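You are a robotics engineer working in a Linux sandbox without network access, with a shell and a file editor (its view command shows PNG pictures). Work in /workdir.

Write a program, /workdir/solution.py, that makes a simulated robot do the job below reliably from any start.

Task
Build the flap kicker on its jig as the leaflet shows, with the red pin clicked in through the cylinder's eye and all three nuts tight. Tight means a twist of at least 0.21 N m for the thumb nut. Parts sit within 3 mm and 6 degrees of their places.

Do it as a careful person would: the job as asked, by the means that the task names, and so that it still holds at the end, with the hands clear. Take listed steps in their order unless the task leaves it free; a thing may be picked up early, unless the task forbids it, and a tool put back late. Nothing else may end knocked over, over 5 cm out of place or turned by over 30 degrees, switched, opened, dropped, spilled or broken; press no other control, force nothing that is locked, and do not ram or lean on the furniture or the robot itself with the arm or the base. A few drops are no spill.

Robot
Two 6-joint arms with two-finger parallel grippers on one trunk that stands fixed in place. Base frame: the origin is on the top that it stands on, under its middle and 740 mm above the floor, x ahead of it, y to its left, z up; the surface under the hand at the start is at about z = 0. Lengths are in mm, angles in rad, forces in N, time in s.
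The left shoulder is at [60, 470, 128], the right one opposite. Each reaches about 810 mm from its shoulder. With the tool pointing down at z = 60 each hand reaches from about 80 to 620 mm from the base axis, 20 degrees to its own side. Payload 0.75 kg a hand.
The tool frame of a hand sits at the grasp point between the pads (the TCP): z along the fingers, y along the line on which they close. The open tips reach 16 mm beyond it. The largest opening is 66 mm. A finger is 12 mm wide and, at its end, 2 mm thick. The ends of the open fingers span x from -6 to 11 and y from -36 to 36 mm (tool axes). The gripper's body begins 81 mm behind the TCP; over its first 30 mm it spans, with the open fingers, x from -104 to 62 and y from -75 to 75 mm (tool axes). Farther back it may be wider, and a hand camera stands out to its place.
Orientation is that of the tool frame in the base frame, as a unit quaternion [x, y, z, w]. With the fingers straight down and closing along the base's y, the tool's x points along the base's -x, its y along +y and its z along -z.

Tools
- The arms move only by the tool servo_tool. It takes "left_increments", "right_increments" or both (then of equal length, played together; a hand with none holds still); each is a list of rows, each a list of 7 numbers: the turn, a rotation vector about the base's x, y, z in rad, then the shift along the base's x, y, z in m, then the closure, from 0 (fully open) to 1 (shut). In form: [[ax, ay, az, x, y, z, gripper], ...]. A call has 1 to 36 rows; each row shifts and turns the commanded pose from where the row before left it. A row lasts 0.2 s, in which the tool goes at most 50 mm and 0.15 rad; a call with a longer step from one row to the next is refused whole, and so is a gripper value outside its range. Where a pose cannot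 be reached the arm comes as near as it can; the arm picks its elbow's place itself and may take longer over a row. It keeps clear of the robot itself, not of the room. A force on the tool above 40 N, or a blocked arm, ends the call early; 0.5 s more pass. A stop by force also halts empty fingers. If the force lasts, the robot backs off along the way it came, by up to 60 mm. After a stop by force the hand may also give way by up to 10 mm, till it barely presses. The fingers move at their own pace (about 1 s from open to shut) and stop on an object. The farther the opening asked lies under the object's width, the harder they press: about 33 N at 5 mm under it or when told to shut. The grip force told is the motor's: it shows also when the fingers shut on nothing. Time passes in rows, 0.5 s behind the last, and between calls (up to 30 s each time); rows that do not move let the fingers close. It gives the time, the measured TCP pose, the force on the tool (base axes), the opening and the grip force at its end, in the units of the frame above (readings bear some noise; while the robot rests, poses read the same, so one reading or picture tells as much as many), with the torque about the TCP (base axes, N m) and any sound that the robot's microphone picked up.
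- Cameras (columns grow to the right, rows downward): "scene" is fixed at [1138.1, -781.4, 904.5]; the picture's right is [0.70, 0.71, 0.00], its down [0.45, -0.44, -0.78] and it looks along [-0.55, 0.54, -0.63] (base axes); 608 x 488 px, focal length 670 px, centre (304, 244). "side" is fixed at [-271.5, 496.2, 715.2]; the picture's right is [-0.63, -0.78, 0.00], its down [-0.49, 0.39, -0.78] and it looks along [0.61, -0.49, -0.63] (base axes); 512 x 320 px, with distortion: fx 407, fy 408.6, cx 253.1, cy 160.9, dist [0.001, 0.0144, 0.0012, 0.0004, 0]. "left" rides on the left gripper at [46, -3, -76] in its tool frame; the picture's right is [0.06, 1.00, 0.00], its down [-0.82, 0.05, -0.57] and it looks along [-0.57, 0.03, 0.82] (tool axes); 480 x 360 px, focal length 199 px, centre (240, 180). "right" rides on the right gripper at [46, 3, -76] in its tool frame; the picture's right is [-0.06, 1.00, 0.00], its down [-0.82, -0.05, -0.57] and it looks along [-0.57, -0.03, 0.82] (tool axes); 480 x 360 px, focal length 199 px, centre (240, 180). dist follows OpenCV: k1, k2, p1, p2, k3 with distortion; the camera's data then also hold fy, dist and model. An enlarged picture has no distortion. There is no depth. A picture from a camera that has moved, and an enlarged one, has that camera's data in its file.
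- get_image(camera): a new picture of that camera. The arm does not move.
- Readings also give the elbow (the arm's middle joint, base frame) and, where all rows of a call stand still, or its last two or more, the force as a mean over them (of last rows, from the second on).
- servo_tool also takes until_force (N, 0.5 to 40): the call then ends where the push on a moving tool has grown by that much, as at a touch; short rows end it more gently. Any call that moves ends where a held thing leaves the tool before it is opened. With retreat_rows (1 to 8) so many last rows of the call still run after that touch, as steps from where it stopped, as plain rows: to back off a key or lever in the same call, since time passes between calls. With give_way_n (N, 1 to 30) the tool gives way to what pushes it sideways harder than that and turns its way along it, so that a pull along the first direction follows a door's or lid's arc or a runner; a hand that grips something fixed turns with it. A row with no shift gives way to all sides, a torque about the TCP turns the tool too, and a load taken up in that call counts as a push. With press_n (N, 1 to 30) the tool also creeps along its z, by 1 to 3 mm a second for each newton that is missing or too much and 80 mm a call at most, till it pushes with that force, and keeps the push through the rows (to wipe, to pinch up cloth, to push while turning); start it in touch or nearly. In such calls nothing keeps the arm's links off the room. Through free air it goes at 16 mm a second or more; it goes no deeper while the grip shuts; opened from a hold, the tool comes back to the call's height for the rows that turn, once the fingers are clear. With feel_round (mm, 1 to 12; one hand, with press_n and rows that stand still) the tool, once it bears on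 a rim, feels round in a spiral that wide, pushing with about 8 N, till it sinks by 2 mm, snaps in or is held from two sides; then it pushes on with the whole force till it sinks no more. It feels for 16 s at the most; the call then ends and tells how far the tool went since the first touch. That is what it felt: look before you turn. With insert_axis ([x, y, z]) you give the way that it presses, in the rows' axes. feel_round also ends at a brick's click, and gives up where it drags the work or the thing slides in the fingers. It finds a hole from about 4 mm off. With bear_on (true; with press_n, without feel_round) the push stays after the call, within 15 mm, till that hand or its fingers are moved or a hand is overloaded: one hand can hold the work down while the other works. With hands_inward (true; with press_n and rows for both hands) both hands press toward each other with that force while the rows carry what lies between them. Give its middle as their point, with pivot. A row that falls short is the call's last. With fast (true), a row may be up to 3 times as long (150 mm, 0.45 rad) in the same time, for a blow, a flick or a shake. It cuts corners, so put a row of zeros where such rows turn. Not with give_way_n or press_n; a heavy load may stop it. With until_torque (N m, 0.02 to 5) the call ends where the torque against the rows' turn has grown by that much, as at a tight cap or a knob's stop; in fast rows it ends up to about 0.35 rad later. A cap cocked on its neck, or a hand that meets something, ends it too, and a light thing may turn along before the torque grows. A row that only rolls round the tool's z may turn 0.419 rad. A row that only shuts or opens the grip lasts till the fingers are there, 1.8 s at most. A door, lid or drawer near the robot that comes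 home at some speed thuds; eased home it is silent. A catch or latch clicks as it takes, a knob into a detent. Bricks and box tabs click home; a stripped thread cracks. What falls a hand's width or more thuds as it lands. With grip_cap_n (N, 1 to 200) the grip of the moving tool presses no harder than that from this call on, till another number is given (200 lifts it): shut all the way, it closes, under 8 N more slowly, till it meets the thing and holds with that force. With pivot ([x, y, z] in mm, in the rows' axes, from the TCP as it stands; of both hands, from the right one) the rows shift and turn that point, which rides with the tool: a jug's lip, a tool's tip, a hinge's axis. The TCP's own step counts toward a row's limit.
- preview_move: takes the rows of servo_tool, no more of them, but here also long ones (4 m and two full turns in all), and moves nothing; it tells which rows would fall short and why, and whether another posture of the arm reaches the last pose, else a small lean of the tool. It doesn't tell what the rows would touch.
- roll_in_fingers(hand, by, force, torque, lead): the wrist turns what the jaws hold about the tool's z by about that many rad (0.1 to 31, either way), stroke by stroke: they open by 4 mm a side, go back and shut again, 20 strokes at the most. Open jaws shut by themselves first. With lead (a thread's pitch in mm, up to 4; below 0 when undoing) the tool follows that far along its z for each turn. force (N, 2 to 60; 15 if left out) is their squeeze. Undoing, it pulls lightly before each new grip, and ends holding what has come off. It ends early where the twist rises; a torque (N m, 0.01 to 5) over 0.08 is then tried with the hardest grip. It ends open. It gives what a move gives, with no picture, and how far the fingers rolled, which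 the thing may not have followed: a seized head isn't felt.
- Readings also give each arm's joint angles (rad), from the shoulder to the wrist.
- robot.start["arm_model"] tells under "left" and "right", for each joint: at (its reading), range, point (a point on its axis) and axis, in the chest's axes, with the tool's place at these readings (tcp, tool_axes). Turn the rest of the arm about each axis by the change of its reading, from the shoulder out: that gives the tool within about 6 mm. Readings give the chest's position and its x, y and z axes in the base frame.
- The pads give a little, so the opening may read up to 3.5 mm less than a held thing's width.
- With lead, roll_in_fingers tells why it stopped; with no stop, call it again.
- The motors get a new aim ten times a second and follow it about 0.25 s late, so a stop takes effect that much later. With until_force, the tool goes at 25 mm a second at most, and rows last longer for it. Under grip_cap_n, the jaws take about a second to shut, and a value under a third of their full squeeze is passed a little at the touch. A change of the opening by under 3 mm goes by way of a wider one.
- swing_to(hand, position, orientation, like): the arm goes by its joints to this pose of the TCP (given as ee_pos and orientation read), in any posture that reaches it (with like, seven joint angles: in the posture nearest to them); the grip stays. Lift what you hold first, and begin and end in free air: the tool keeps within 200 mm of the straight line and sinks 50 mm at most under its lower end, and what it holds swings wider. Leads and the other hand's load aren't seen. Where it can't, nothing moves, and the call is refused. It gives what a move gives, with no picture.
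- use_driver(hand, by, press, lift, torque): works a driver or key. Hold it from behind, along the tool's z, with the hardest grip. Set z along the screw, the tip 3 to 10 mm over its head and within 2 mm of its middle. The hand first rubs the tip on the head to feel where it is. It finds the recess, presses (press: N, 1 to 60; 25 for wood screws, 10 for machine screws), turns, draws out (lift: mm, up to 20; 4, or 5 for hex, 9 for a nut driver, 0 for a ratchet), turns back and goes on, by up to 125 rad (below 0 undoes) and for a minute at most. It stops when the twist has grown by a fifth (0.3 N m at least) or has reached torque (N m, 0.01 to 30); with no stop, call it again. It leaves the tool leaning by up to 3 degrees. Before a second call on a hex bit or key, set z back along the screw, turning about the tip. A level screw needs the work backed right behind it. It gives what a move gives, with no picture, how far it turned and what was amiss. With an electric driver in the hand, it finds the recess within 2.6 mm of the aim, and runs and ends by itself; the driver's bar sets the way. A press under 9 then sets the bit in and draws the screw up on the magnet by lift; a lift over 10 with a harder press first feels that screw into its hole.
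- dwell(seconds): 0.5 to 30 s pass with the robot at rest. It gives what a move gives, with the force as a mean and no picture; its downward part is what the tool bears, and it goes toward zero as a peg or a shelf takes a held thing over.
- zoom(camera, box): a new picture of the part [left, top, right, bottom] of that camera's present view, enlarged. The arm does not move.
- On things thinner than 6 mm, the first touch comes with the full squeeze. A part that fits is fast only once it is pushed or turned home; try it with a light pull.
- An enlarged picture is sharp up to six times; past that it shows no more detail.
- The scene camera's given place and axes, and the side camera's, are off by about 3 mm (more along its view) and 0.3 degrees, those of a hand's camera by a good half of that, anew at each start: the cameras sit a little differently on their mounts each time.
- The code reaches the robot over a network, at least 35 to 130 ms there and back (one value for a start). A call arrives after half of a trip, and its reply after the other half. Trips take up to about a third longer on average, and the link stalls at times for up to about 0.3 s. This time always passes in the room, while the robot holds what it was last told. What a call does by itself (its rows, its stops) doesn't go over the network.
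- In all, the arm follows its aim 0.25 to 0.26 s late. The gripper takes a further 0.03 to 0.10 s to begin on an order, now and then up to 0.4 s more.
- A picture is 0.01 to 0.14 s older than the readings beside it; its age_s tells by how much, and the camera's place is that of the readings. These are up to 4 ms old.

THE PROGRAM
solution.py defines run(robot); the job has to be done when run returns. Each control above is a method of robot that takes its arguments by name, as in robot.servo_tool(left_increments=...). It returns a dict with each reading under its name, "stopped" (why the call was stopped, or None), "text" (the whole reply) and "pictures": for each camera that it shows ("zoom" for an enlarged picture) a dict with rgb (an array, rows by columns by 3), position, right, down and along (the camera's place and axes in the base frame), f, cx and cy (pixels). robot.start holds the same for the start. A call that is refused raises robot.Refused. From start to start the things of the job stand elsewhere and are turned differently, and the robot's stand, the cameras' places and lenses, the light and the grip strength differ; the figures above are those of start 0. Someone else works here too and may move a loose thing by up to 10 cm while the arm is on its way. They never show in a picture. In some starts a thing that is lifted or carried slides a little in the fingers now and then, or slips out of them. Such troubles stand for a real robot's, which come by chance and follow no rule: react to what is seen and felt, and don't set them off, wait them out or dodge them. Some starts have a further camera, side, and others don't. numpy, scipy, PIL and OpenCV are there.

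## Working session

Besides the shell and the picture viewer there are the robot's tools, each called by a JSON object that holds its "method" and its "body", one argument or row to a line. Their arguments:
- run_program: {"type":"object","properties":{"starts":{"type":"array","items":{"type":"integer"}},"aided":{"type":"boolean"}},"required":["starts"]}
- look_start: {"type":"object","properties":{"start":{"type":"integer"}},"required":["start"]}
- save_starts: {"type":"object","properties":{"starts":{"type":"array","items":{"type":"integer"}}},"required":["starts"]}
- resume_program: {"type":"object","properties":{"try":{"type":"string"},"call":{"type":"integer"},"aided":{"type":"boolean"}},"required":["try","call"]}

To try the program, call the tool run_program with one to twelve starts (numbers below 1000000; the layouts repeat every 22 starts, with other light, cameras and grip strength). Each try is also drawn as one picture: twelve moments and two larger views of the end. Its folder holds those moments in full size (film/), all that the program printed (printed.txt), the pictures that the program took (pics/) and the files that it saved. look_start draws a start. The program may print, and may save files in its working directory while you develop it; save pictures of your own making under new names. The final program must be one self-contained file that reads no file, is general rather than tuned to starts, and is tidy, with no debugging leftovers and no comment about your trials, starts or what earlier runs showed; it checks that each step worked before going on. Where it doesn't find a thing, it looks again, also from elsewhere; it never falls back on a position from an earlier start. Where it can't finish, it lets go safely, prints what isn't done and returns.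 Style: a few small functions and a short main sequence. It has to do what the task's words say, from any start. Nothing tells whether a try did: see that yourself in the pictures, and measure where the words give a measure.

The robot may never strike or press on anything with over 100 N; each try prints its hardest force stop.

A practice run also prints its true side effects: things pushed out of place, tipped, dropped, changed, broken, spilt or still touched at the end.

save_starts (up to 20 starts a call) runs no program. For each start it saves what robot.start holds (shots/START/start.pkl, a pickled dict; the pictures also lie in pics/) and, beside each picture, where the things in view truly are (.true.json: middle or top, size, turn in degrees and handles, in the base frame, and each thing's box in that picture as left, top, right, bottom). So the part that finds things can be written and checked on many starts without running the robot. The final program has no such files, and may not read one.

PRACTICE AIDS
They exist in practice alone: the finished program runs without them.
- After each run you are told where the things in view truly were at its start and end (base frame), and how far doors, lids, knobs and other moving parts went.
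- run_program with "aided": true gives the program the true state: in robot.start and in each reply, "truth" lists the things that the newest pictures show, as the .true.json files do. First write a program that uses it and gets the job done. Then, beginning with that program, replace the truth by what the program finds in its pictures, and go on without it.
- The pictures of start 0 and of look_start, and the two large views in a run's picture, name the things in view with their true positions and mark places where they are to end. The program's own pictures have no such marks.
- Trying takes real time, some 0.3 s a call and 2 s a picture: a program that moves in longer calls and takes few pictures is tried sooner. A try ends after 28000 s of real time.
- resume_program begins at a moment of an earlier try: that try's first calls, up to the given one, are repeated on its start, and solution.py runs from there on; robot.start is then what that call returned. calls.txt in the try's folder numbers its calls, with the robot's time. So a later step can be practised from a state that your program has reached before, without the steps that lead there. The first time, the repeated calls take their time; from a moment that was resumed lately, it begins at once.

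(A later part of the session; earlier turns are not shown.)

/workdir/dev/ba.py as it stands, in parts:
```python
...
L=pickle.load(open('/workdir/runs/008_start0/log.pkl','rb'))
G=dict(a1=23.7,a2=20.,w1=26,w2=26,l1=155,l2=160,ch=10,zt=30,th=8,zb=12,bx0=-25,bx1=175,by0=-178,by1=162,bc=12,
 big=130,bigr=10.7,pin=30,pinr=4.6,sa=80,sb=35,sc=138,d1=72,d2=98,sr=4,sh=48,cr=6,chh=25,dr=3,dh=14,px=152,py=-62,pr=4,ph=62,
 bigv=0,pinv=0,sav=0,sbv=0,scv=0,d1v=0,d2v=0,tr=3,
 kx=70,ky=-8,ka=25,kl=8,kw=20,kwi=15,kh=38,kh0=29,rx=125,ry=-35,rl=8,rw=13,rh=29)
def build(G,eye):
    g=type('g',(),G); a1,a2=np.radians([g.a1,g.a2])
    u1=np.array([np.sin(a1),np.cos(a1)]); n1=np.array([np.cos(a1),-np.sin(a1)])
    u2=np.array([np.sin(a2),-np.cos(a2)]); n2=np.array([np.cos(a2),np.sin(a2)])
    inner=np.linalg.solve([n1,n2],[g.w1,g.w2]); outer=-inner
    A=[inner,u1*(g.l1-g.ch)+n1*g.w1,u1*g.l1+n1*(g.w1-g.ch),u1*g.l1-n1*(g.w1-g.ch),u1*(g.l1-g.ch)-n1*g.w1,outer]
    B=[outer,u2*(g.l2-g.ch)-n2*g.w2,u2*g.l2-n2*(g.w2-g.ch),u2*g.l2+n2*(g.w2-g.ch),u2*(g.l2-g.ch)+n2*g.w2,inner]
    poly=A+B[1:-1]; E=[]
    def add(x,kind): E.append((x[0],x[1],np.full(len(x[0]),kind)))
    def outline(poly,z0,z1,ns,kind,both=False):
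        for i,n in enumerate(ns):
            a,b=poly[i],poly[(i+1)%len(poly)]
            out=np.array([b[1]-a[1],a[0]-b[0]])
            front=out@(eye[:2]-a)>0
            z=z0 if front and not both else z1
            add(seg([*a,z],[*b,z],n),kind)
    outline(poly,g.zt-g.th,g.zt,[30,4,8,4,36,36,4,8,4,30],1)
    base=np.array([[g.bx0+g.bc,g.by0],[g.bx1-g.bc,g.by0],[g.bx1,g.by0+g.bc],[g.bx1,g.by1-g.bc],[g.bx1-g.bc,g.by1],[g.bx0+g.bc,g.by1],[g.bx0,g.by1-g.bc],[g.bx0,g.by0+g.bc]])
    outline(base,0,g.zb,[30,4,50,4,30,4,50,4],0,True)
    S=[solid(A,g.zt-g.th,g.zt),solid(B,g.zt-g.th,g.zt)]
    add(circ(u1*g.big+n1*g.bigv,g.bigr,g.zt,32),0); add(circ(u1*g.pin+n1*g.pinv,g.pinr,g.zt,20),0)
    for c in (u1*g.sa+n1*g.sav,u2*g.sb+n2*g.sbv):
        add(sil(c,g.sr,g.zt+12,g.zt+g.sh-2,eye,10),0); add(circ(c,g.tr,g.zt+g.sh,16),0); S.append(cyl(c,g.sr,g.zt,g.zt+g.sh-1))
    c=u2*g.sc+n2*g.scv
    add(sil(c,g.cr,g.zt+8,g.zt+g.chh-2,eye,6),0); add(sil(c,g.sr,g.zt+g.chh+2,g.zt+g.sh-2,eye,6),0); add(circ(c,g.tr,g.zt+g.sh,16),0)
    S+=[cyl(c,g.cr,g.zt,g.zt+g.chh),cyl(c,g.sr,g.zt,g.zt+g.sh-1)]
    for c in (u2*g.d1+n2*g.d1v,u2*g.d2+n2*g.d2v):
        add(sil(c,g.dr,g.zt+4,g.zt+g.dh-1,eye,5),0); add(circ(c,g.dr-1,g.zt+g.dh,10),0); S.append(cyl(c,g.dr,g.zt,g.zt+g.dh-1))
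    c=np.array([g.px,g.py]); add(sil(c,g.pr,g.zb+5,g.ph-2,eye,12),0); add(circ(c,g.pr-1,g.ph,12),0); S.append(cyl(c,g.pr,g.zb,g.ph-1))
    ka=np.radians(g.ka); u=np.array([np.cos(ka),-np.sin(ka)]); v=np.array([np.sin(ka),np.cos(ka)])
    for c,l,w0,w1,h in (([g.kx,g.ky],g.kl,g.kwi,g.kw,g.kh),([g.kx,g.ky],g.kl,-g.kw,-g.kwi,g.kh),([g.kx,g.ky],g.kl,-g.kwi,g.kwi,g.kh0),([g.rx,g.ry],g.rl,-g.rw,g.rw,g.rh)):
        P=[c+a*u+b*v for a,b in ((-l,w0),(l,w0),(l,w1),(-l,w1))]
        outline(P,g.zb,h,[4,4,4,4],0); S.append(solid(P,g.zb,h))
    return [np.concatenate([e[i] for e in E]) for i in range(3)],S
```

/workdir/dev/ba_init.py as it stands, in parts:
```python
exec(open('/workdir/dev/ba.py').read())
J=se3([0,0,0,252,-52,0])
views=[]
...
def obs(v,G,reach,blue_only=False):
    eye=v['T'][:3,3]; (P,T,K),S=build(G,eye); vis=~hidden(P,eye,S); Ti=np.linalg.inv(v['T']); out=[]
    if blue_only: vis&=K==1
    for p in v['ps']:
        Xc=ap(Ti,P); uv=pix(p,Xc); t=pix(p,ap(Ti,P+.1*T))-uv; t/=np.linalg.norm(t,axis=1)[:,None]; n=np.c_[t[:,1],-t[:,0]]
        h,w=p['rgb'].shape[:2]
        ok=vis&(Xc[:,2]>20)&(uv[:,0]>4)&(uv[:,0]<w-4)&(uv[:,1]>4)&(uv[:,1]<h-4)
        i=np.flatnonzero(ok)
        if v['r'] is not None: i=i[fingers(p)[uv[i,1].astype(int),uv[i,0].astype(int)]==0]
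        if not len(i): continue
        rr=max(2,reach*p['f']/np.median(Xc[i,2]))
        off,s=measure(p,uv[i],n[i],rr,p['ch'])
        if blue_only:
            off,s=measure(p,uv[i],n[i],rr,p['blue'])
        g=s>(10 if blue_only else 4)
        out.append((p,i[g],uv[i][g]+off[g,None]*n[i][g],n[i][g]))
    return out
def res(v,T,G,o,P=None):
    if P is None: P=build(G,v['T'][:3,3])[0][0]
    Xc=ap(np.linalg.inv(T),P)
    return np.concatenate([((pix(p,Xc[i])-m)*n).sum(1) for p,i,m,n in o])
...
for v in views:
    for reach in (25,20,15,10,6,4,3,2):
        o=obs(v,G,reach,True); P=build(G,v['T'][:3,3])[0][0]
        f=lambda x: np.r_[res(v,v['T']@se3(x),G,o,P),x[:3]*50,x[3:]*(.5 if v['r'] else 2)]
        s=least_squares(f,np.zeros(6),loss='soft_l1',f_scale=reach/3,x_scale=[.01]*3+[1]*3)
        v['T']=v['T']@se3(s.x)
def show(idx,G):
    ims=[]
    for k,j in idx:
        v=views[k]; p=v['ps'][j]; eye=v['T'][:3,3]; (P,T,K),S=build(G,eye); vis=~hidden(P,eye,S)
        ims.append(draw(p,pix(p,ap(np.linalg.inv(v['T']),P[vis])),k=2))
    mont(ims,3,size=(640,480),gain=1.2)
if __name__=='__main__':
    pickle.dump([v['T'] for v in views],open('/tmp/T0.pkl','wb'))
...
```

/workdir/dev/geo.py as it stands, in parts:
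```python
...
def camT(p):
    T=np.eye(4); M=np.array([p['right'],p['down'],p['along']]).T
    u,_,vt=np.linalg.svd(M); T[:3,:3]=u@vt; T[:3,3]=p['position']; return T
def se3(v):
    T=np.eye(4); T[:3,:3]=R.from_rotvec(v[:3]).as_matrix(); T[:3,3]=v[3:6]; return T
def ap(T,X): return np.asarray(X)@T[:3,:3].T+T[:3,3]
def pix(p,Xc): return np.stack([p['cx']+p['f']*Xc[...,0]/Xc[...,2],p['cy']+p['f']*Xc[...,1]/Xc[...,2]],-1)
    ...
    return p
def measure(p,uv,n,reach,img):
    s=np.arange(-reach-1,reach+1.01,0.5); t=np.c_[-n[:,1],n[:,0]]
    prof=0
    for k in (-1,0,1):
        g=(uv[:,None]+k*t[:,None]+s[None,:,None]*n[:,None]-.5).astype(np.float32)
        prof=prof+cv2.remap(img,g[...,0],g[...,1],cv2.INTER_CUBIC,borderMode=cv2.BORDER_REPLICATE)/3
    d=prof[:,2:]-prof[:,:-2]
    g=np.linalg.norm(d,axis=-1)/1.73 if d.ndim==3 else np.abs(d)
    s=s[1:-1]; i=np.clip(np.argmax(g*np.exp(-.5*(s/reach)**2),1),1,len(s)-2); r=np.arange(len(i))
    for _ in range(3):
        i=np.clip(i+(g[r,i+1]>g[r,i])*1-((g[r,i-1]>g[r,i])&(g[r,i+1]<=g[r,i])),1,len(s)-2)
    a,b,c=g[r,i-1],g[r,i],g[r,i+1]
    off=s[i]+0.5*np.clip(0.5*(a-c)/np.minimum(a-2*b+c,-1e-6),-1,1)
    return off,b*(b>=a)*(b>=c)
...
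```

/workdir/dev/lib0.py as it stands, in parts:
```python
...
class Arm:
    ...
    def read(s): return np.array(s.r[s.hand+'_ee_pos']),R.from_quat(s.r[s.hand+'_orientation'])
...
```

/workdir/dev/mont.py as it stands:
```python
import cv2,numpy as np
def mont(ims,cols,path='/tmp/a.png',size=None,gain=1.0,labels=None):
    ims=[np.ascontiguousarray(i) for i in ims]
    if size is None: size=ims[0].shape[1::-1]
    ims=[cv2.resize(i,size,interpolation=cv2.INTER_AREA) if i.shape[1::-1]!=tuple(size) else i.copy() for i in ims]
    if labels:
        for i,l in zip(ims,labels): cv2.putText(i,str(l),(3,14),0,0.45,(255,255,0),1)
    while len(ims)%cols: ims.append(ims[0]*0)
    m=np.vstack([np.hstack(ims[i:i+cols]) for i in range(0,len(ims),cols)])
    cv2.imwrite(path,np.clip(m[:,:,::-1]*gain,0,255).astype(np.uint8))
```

View /tmp/a.png

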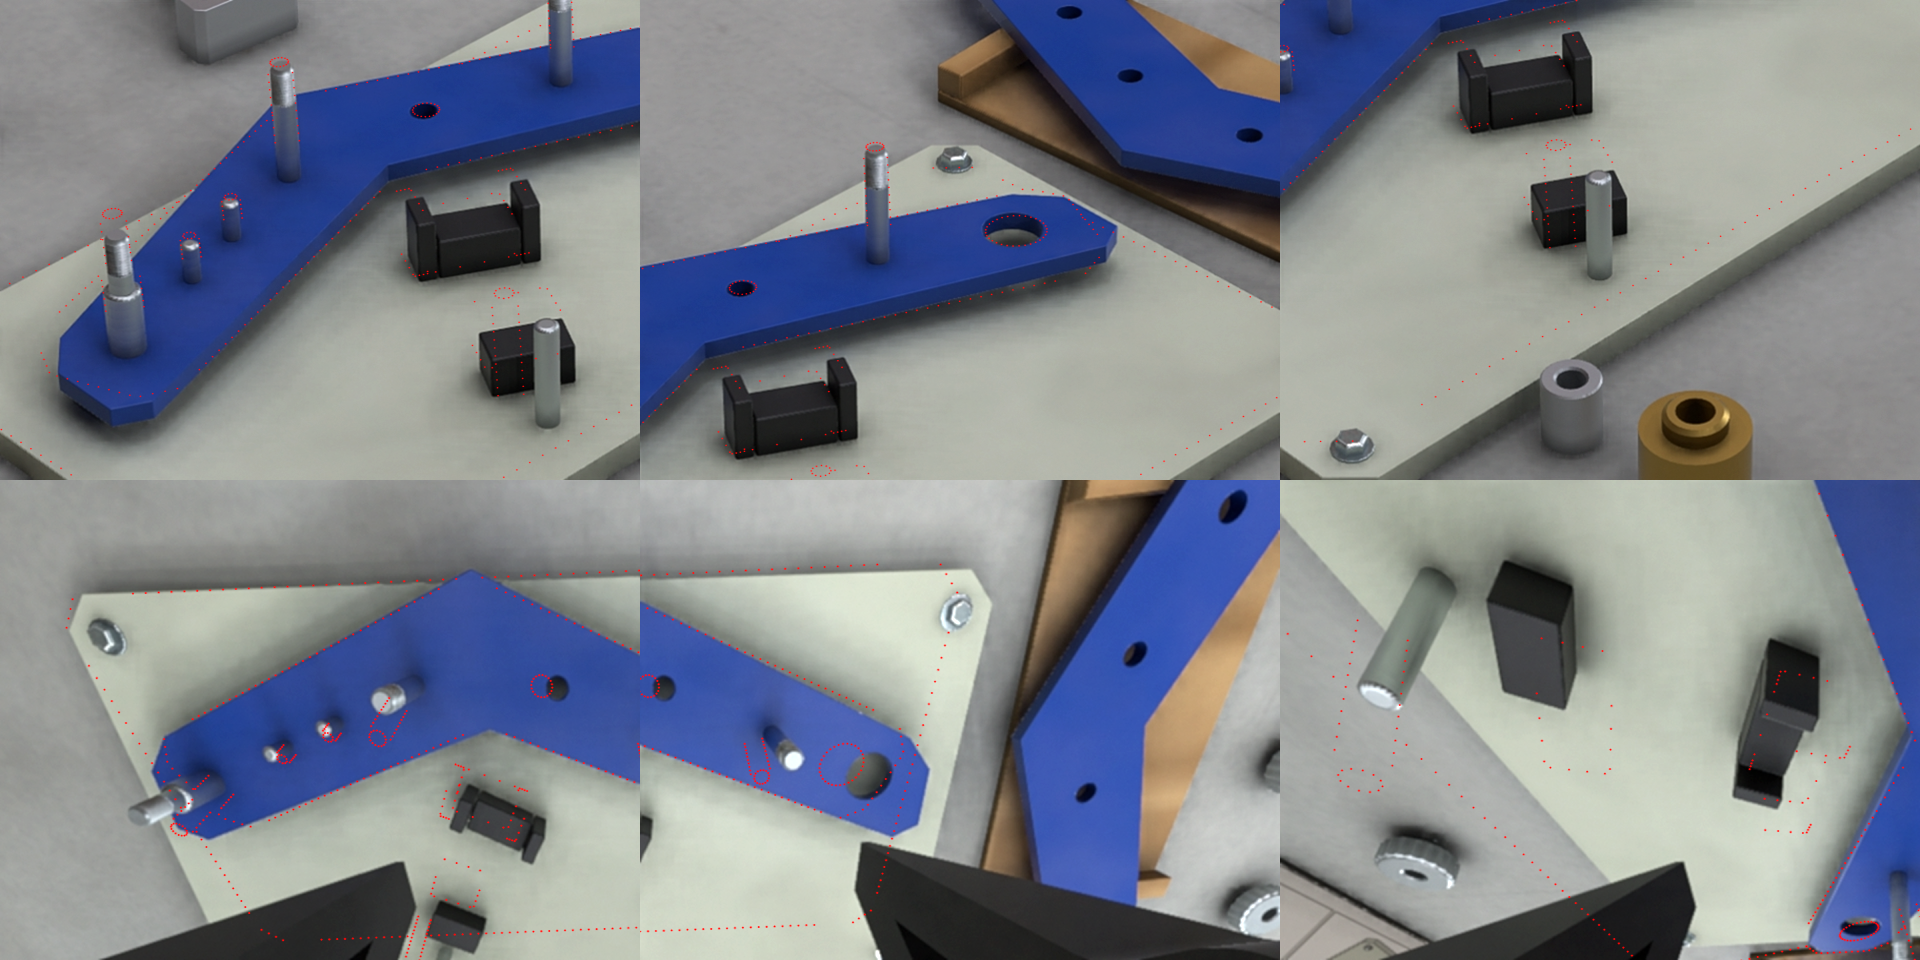

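```bash
cd /workdir; cat > dev/ba_run.py <<'E'
src=open('/workdir/dev/ba_init.py').read().replace("J=se3([0,0,0,252,-52,0])","J=se3([0,0,0,256,-48,0]); G.update(px=151,py=-45,ph=58,ka=27.5,kx=69,ky=-3,rx=127,ry=-33,by1=165,by0=-170,l1=160,l2=162,sh=46,kh=36,kh0=27,rh=27)").replace("x[:3]*50,x[3:]*(.5 if v['r'] else 2)","x[:3]*400,x[3:]*(2 if v['r'] else 2)")
exec(src.split("if __name__")[0])
keys=[k for k in G if k not in('th',)]
G0=dict(G)
def step(reach,free,blue_only=False):
    global G
    N=len(free)+6*len(views); H=np.zeros((N,N)); b=np.zeros(N); rs=[]
    for k,v in enumerate(views):
        o=obs(v,G,reach,blue_only); eye=v['T'][:3,3]; P=build(G,eye)[0][0]
        r=res(v,v['T'],G,o,P); cols=[]
        for key in free:
            G2=dict(G); G2[key]+=1e-3; cols.append((res(v,v['T'],G2,o)-r)/1e-3)
        for j in range(6):
            d=np.zeros(6); d[j]=1e-5; cols.append((res(v,v['T']@se3(d),G,o,P)-r)/1e-5)
        Jm=np.array(cols).T; sc=np.concatenate([np.full(len(i),max(0.3,reach*p['f']/np.linalg.norm(eye-[50,0,30])/5)) for p,i,_,_ in o])
        w=1/(1+(r/sc)**2)/0.25
        idx=np.r_[np.arange(len(free)),len(free)+6*k+np.arange(6)]
        H[np.ix_(idx,idx)]+=Jm.T@(w[:,None]*Jm); b[idx]-=Jm.T@(w*r); rs.append(np.median(np.abs(r)))
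    for j,key in enumerate(free): H[j,j]+=1/3**2; b[j]-=(G[key]-G0[key])/3**2
    for k in range(len(views)): 
        i=len(free)+6*k+np.arange(6); H[i,i]+=np.r_[[1/.02**2]*3,[1/5**2]*3]
    x=np.linalg.solve(H,b)
    for j,key in enumerate(free): G[key]+=x[j]
    for k,v in enumerate(views): v['T']=v['T']@se3(x[len(free)+6*k:][:6])
    return np.round(rs,2),np.sqrt(np.diag(np.linalg.inv(H)))
G['big']=130
A=['a1','a2','w1','w2','l1','l2','ch']
for reach in (10,8,6,4): rs,_=step(reach,A[:5]+A[6:],True)
B=[k for k in keys if k not in('zt','big','bx0')]
for reach in (8,8,6,6,5,4,4,3,3,2,2,1.5,1.5,1,1,.7,.7,.7): rs,sd=step(reach,[k for k in B if k!='bx0']+['bx0'] ); print(reach,rs)
print({k:round(float(v),2) for k,v in G.items()})
pickle.dump((G,[v['T'] for v in views]),open('/workdir/dev/ba_out.pkl','wb'))
show([(0,0),(0,1),(0,2),(2,1),(2,2),(8,1)],G)
E
time python3 dev/ba_run.py | tail -4
```

```text
 0.53 0.79]
0.7 [0.38 0.27 0.79 0.56 0.5  0.35 0.4  0.4  0.8  0.92 0.66 0.24 0.39 0.29
 0.52 0.78]
{'a1': 24.68, 'a2': 18.18, 'w1': 23.95, 'w2': 24.45, 'l1': 160.65, 'l2': 163.09, 'ch': 15.94, 'zt': 30.0, 'th': 8.0, 'zb': 11.63, 'bx0': -25.59, 'bx1': 176.29, 'by0': -176.96, 'by1': 167.38, 'bc': 15.88, 'big': 130.0, 'bigr': 10.62, 'pin': 28.82, 'pinr': 4.56, 'sa': 79.34, 'sb': 39.02, 'sc': 141.86, 'd1': 72.68, 'd2': 98.98, 'sr': 3.86, 'sh': 45.96, 'cr': 6.06, 'chh': 25.0, 'dr': 1.14, 'dh': 12.64, 'px': 151.2, 'py': -44.82, 'pr': 1.76, 'ph': 58.11, 'bigv': -2.23, 'pinv': 0.56, 'sav': -0.89, 'sbv': 1.81, 'scv': 2.44, 'd1v': 1.99, 'd2v': 2.82, 'tr': 2.04, 'kx': 71.74, 'ky': -7.06, 'ka': 27.22, 'kl': 6.94, 'kw': 20.54, 'kwi': 20.63, 'kh': 36.18, 'kh0': 28.78, 'rx': 118.55, 'ry': -31.62, 'rl': 6.58, 'rw': 12.69, 'rh': 27.41}
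real	3m0.053s
user	3m24.949s
sys	0m4.263s
```

View /tmp/a.png

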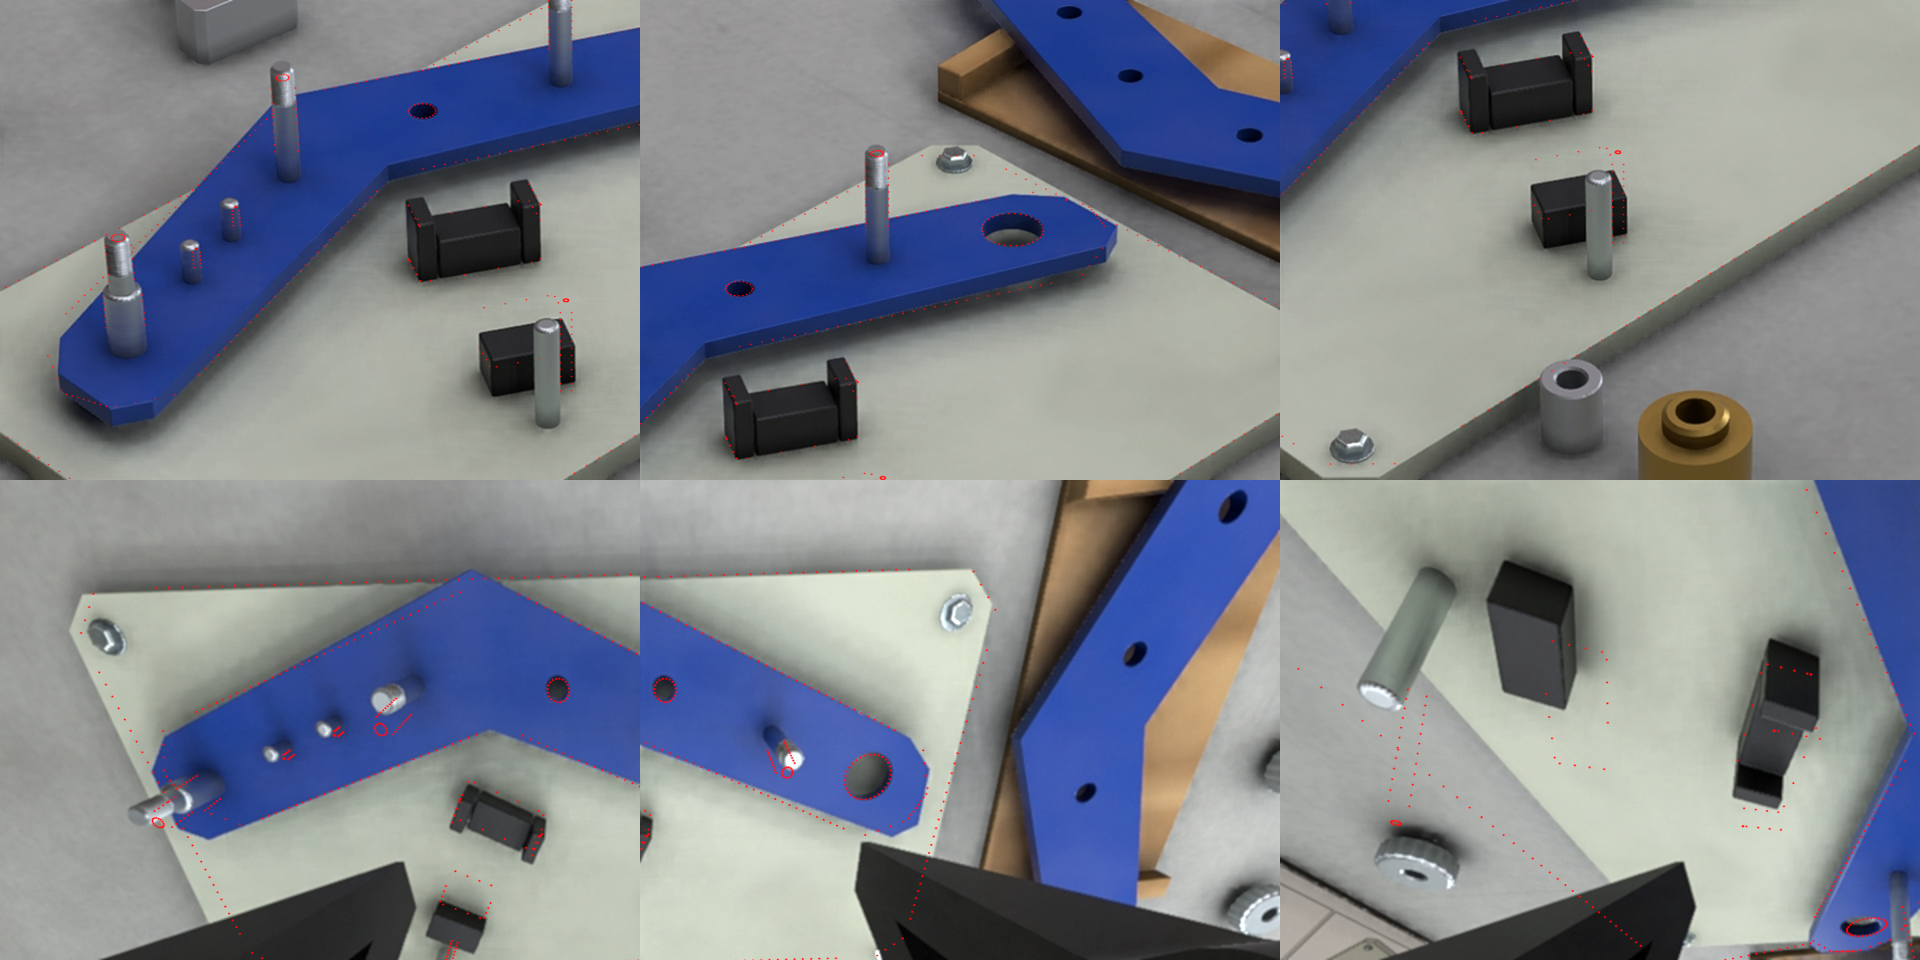

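```bash
cd /workdir; cat > dev/ba_pts.py <<'E'
exec(open('/workdir/dev/ba.py').read())
from scipy.optimize import least_squares
O={(0,0):dict(sb=(268,67),sc=(111,238),d1=(219,205),d2=(181,247),pin=(402,113),post=(519,329),inner=(369,169),apex=(282,93),r2=(56,379),r3=(105,416),r4=(147,411)),
(0,1):dict(sa=(225,152),big=(354,232),pin=(96,293),l1=(353,197),l2=(413,201),l3=(453,227),l4=(443,251),b3=(280,148),b4=(322,148)),
(0,2):dict(post=(303,180)),
(2,0):dict(apex=(353,67),inner=(367,187),l1=(600,191),l2=(617,217),l3=(610,257),l4=(588,268),r1=(124,192),r2=(114,218),r3=(131,259),r4=(157,269),pin=(418,156),big=(571,221),sa=(514,209),sb=(287,165),sc=(105,250),d1=(243,187),d2=(204,205),b2=(62,85),b1=(52,101),b3=(650,67),b4=(664,92)),
(4,0):dict(apex=(428,40),inner=(434,206),l1=(756,213),l2=(774,245),l3=(759,303),r1=(94,215),r2=(78,250),r3=(94,308),r4=(132,322),pin=(508,161),big=(712,251),sa=(687,212),sb=(337,144),sc=(38,283),d1=(263,199),d2=(204,226),b2=(33,81),b1=(14,112),b3=(809,53),b4=(828,83)),
(8,0):dict(apex=(610,182),inner=(471,189),pin=(503,240),big=(435,334),sb=(544,230),d1=(501,30),post=(76,161))}
names=sorted({n for o in O.values() for n in o}); vs=[0,2,4,8]
flat=[n for n in names if n in('apex','inner','pin','big') or n[0] in 'lr']
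def f(x):
    X=x[24:].reshape(-1,3); r=[]
    for (k,j),o in O.items():
        T=camT(L[k][2])@se3(x[6*vs.index(k):][:6]); p=L[k][3][j]
        for n,uv in o.items(): r+=list(pix(p,ap(np.linalg.inv(T),X[names.index(n)]))-uv)
    r+=list(x[:6]*1e3)
    r+=list(x[6:24]*np.tile([20,20,20,.1,.1,.1],3))
    r+=[(X[names.index(n),2]-26)*3 for n in flat]
    return np.array(r)
s=least_squares(f,np.r_[np.zeros(24),np.tile([280,-50,30],len(names))],loss='soft_l1',x_scale='jac')
X=s.x[24:].reshape(-1,3); k=(X[names.index('apex')]+X[names.index('inner')])/2
for n,x in zip(names,X): print(n,np.round(x-[k[0],k[1],-4],1))
print(np.abs(s.fun).max(),k,np.round(s.x[:24].reshape(4,6),3))
E
python3 dev/ba_pts.py
```

```text
apex [-27.9   0.3  30.2]
b1 [ -17.8 -185.3   -8.3]
b2 [ -25.5 -162.8    4.8]
b3 [-25.2 158.5  11.1]
b4 [-14.  169.9  11.3]
big [ 51.  121.9  30. ]
d1 [ 22.6 -63.4  46. ]
d2 [ 31.2 -87.1  45.9]
inner [27.9 -0.3 29.9]
l1 [ 35.4 137.2  30. ]
l2 [ 50.2 150.3  29.5]
l3 [ 74.7 149.8  30.2]
l4 [ 81.6 137.3  29.9]
pin [12.3 30.  30.1]
post [149.4 -41.9  54.2]
r1 [  26.1 -137.7   30. ]
r2 [  39.5 -149.3   30. ]
r3 [  64.3 -150.6   30.2]
r4 [  71.9 -137.8   29.7]
sa [31.5 76.3 78.8]
sb [  9.5 -27.8  78.9]
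sc [  44.2 -124.7   78.8]
15.14681954129901 [251.28835311 -59.00229559  26.05299225] [[-0.000e+00  1.000e-03 -0.000e+00  0.000e+00  0.000e+00  0.000e+00]
 [ 2.400e-02  6.500e-02  5.000e-03 -6.052e+00 -6.576e+00 -6.518e+00]
 [ 1.000e-02  6.800e-02  1.300e-02 -5.424e+00 -7.677e+00 -4.371e+00]
 [-5.200e-02 -1.300e-02 -1.200e-02  5.967e+00 -3.771e+00 -5.336e+00]]
```

```bash
cd /workdir; python3 - <<'E'
s=open('dev/ba_run.py').read()
s=s.replace("J=se3([0,0,0,256,-48,0]); G.update(px=151,py=-45,ph=58,ka=27.5,kx=69,ky=-3,rx=127,ry=-33,by1=165,by0=-170,l1=160,l2=162,sh=46,kh=36,kh0=27,rh=27)",
"J=se3([0,0,0,254,-50,0]); G.update(a1=22.7,a2=19.5,px=149.4,py=-41.9,ph=54,ka=27.7,kx=72,ky=-2,rx=125,ry=-29,by1=170,by0=-175,l1=162,l2=162,ch=15,sh=49,kh=36,kh0=27,rh=27,big=132,sa=82.5,pin=32.4,sb=29.4,sc=132.3,d1=67.3,d2=92.5,dh=16,kwi=15,kl=7,rl=7)")
s=s.replace("G['big']=130\n","")
s=s.replace("for reach in (10,8,6,4): rs,_=step(reach,A[:5]+A[6:],True)","for reach in (10,8,6,4): rs,_=step(reach,[],True)\nfor reach in (5,4,3): rs,_=step(reach,[])")
s=s.replace("(8,8,6,6,5,4,4,3,3,2,2,1.5,1.5,1,1,.7,.7,.7)","(3,3,2,2,1.5,1.5,1,1,.7,.7,.7)")
open('dev/ba_run.py','w').write(s)
s=open('dev/ba.py').read()
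s=s.replace("def build(G,eye):","_solid,_cyl=solid,cyl\ndef build(G,eye,solids=True):\n    solid,cyl=(_solid,_cyl) if solids else (lambda *a:0,)*2")
open('dev/ba.py','w').write(s)
s=open('dev/ba_init.py').read()
s=s.replace("if P is None: P=build(G,v['T'][:3,3])[0][0]","if P is None: P=build(G,v['T'][:3,3],False)[0][0]")
open('dev/ba_init.py','w').write(s)
E
export OMP_NUM_THREADS=1; time python3 dev/ba_run.py | tail -3
```

```text
0.7 [0.48 0.63 0.59 0.67 0.65 0.53 0.58 0.37 0.5  0.4  0.34 0.15 0.6  0.41
 0.5  0.62]
{'a1': 23.03, 'a2': 19.31, 'w1': 25.49, 'w2': 25.91, 'l1': 161.94, 'l2': 162.74, 'ch': 15.23, 'zt': 30.0, 'th': 8.0, 'zb': 11.62, 'bx0': -25.16, 'bx1': 176.57, 'by0': -174.84, 'by1': 170.37, 'bc': 15.23, 'big': 132.0, 'bigr': 10.51, 'pin': 31.24, 'pinr': 4.76, 'sa': 82.06, 'sb': 31.35, 'sc': 131.67, 'd1': 68.61, 'd2': 94.16, 'sr': 3.86, 'sh': 49.65, 'cr': 6.31, 'chh': 25.0, 'dr': 2.62, 'dh': 16.59, 'px': 151.12, 'py': -42.75, 'pr': 3.8, 'ph': 51.66, 'bigv': -1.14, 'pinv': 0.05, 'sav': -0.91, 'sbv': -0.31, 'scv': -1.17, 'd1v': -1.07, 'd2v': -0.68, 'tr': 3.01, 'kx': 74.43, 'ky': -2.77, 'ka': 25.24, 'kl': 8.18, 'kw': 21.97, 'kwi': 14.97, 'kh': 36.37, 'kh0': 25.88, 'rx': 126.92, 'ry': -29.94, 'rl': 3.36, 'rw': 12.84, 'rh': 28.57}
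real	0m58.907s
user	0m56.168s
sys	0m2.770s
```

View /tmp/a.png

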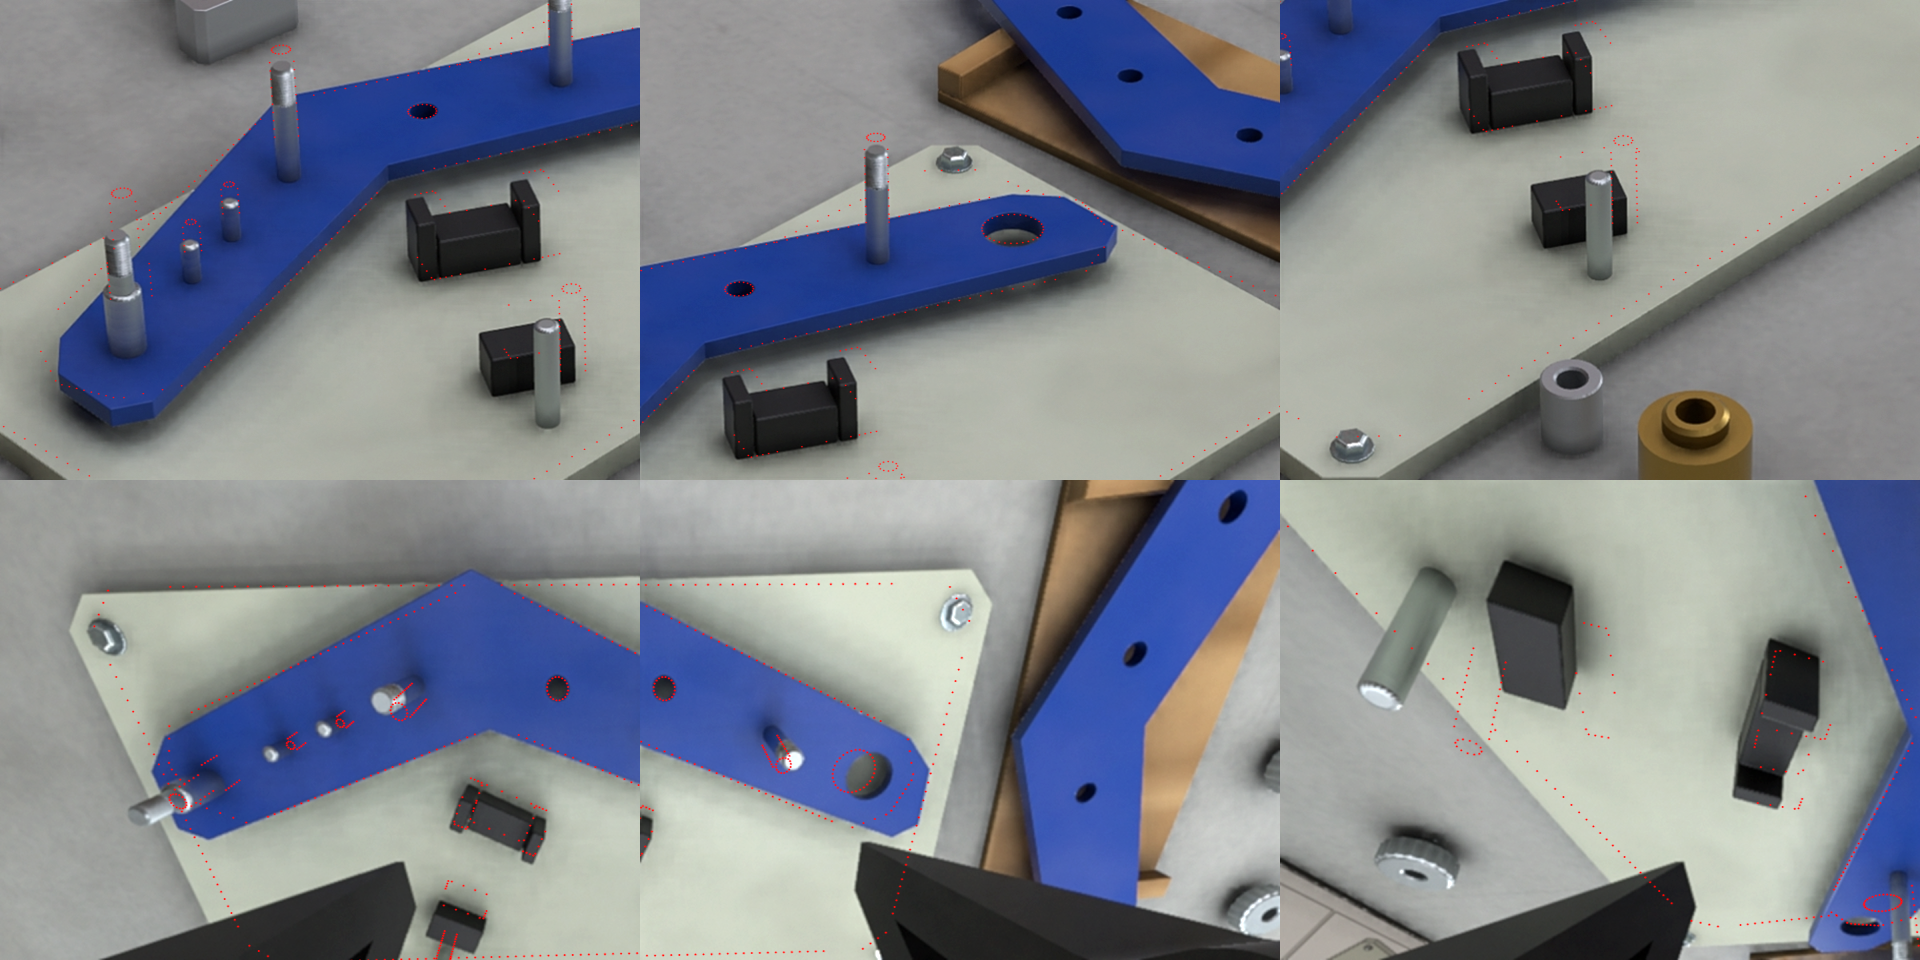

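```bash
cd /workdir; python3 - <<'E'
s=open('dev/geo.py').read()
s=s.replace("def measure(p,uv,n,reach,img):","def measure(p,uv,n,reach,img,sign=0):").replace("if d.ndim==3 else np.abs(d)","if d.ndim==3 else (np.abs(d) if not sign else np.maximum(d*sign,0))")
open('dev/geo.py','w').write(s)
s=open('dev/ba_init.py').read()
s=s.replace("off,s=measure(p,uv[i],n[i],rr,p['blue'])","off,s=measure(p,uv[i],n[i],rr,p['blue'],1)")
s=s.replace("""    for reach in (25,20,15,10,6,4,3,2):""","""    x0=np.zeros(6); T0=v['T']
    for reach in (25,20,20,15,15,10,10,6,4):""")
s=s.replace("res(v,v['T']@se3(x),G,o,P)","res(v,T0@se3(x),G,o,P)").replace("least_squares(f,np.zeros(6)","least_squares(f,x0").replace("v['T']=v['T']@se3(s.x)","x0=s.x; v['T']=T0@se3(s.x)").replace("f_scale=reach/3","f_scale=reach")
open('dev/ba_init.py','w').write(s)
s=open('dev/ba_run.py').read()
s=s.replace("x[:3]*400,x[3:]*(2 if v['r'] else 2)","x[:3]*(100 if v['r'] else 1000),x[3:]*(2 if v['r'] else 2)")
s=s.replace("for reach in (10,8,6,4): rs,_=step(reach,[],True)\n","show([(0,0),(0,1),(0,2),(2,1),(2,2),(8,1)],G)\nif len(sys.argv)>1: sys.exit()\n")
open('dev/ba_run.py','w').write(s)
E
export OMP_NUM_THREADS=1; time python3 dev/ba_run.py 1| tail -3; python3 -c "
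import cv2; i=cv2.imread('/tmp/a.png'); cv2.imwrite('/tmp/a.png',cv2.resize(i,None,fx=.75,fy=.75,interpolation=cv2.INTER_AREA))"
```

```text
real	0m19.525s
user	0m16.458s
sys	0m3.080s
```

View /tmp/a.png

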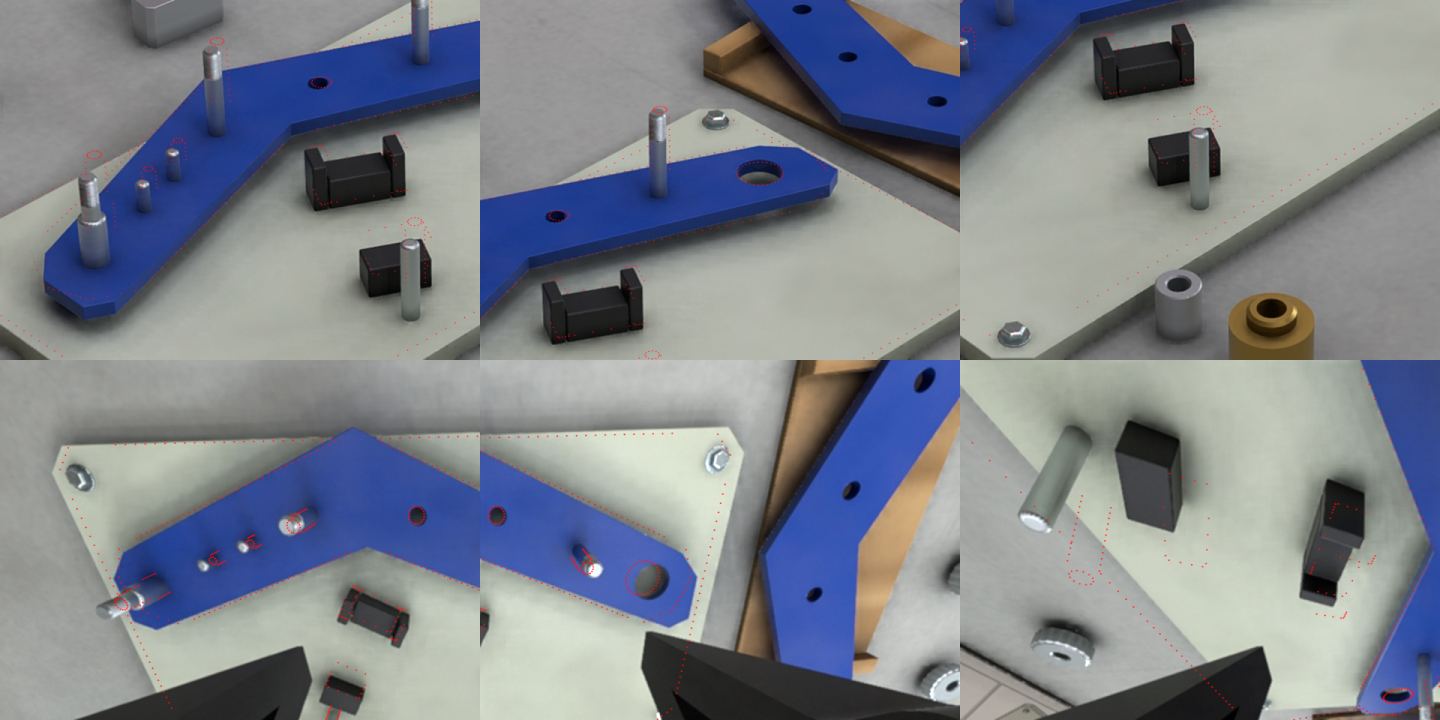

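```bash
cd /workdir; python3 - <<'E'
s=open('dev/ba.py').read()
a=s.index("    g=type"); b=s.index("    poly=A+B")
s=s[:a]+"""    g=type('g',(),G); V=lambda n: np.array([G[n+'x'],G[n+'y']])
    A=[V(n) for n in ('inner','l4','l3','l2','l1','apex')]; B=[V(n) for n in ('apex','r1','r2','r3','r4','inner')]
"""+s[b:]
s=s.replace("u1*g.big+n1*g.bigv","V('big')").replace("u1*g.pin+n1*g.pinv","V('pin')").replace("u1*g.sa+n1*g.sav","V('sa')").replace("u2*g.sb+n2*g.sbv","V('sb')").replace("u2*g.sc+n2*g.scv","V('sc')").replace("u2*g.d1+n2*g.d1v","V('d1')").replace("u2*g.d2+n2*g.d2v","V('d2')")
a=s.index("G=dict("); b=s.index("_solid,_cyl")
s=s[:a]+"""G=dict(zt=30,th=8,zb=11.5,bx0=-25,bx1=175,by0=-170,by1=170,bc=12,bigr=10.6,pinr=4.6,sr=4,sh=49,cr=6,chh=25,dr=3,dh=16,px=149.4,py=-41.9,pr=4,ph=54,tr=3,
 kx=72,ky=-2,ka=27.7,kl=7,kw=21,kwi=15,kh=36,kh0=27,rx=122,ry=-28,rl=7,rw=13,rh=27)
for n,(x,y) in dict(apex=(-28,0),inner=(28,0),big=(51,121.9),d1=(22.6,-63.4),d2=(31.2,-87.1),l1=(35.4,137.5),l2=(50.2,150),l3=(74.7,150),l4=(81.6,137.5),pin=(12.3,30),r1=(26.1,-137.7),r2=(39.5,-150),r3=(64.3,-150),r4=(71.9,-137.8),sa=(31.5,76.3),sb=(9.5,-27.8),sc=(44.2,-124.7)).items(): G[n+'x']=x; G[n+'y']=y
"""+s[b:]
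open('dev/ba.py','w').write(s)
s=open('dev/ba_run.py').read()
a=s.index("; G.update("); b=s.index(')")',a)
s=s[:a]+s[b+1:]
s=s.replace("B=[k for k in keys if k not in('zt','big','bx0')]","B=[k for k in keys if k not in('zt','apexx','apexy','l2y','l3y','r2y','r3y','bx0')]")
open('dev/ba_run.py','w').write(s)
E
export OMP_NUM_THREADS=1; time python3 dev/ba_run.py | tail -3; python3 -c "
import cv2; i=cv2.imread('/tmp/a.png'); cv2.imwrite('/tmp/a.png',cv2.resize(i,None,fx=.8,fy=.8,interpolation=cv2.INTER_AREA))"
```

```text
0.7 [0.18 0.15 0.17 0.25 0.21 0.2  0.34 0.2  0.71 0.15 0.15 0.16 0.2  0.2
 0.18 0.3 ]
{'zt': 30.0, 'th': 8.0, 'zb': 12.01, 'bx0': -25.04, 'bx1': 175.42, 'by0': -170.34, 'by1': 170.37, 'bc': 12.09, 'bigr': 10.5, 'pinr': 4.51, 'sr': 3.94, 'sh': 49.26, 'cr': 6.09, 'chh': 25.0, 'dr': 3.02, 'dh': 15.66, 'px': 147.91, 'py': -40.62, 'pr': 4.16, 'ph': 51.69, 'tr': 3.07, 'kx': 71.12, 'ky': -0.98, 'ka': 27.99, 'kl': 7.28, 'kw': 20.62, 'kwi': 14.85, 'kh': 38.02, 'kh0': 29.03, 'rx': 122.49, 'ry': -28.43, 'rl': 1.65, 'rw': 13.28, 'rh': 27.22, 'apexx': -28.0, 'apexy': 0.0, 'innerx': 27.73, 'innery': 0.27, 'bigx': 52.18, 'bigy': 122.36, 'd1x': 23.01, 'd1y': -63.99, 'd2x': 31.61, 'd2y': -88.05, 'l1x': 36.14, 'l1y': 138.11, 'l2x': 50.11, 'l2y': 150.0, 'l3x': 75.92, 'l3y': 150.0, 'l4x': 81.79, 'l4y': 138.2, 'pinx': 12.81, 'piny': 30.18, 'r1x': 26.07, 'r1y': -138.09, 'r2x': 40.0, 'r2y': -150.0, 'r3x': 65.53, 'r3y': -150.0, 'r4x': 71.61, 'r4y': -138.02, 'sax': 32.42, 'say': 76.24, 'sbx': 10.0, 'sby': -28.01, 'scx': 45.35, 'scy': -126.22}
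real	1m23.475s
user	1m20.056s
sys	0m3.590s
```

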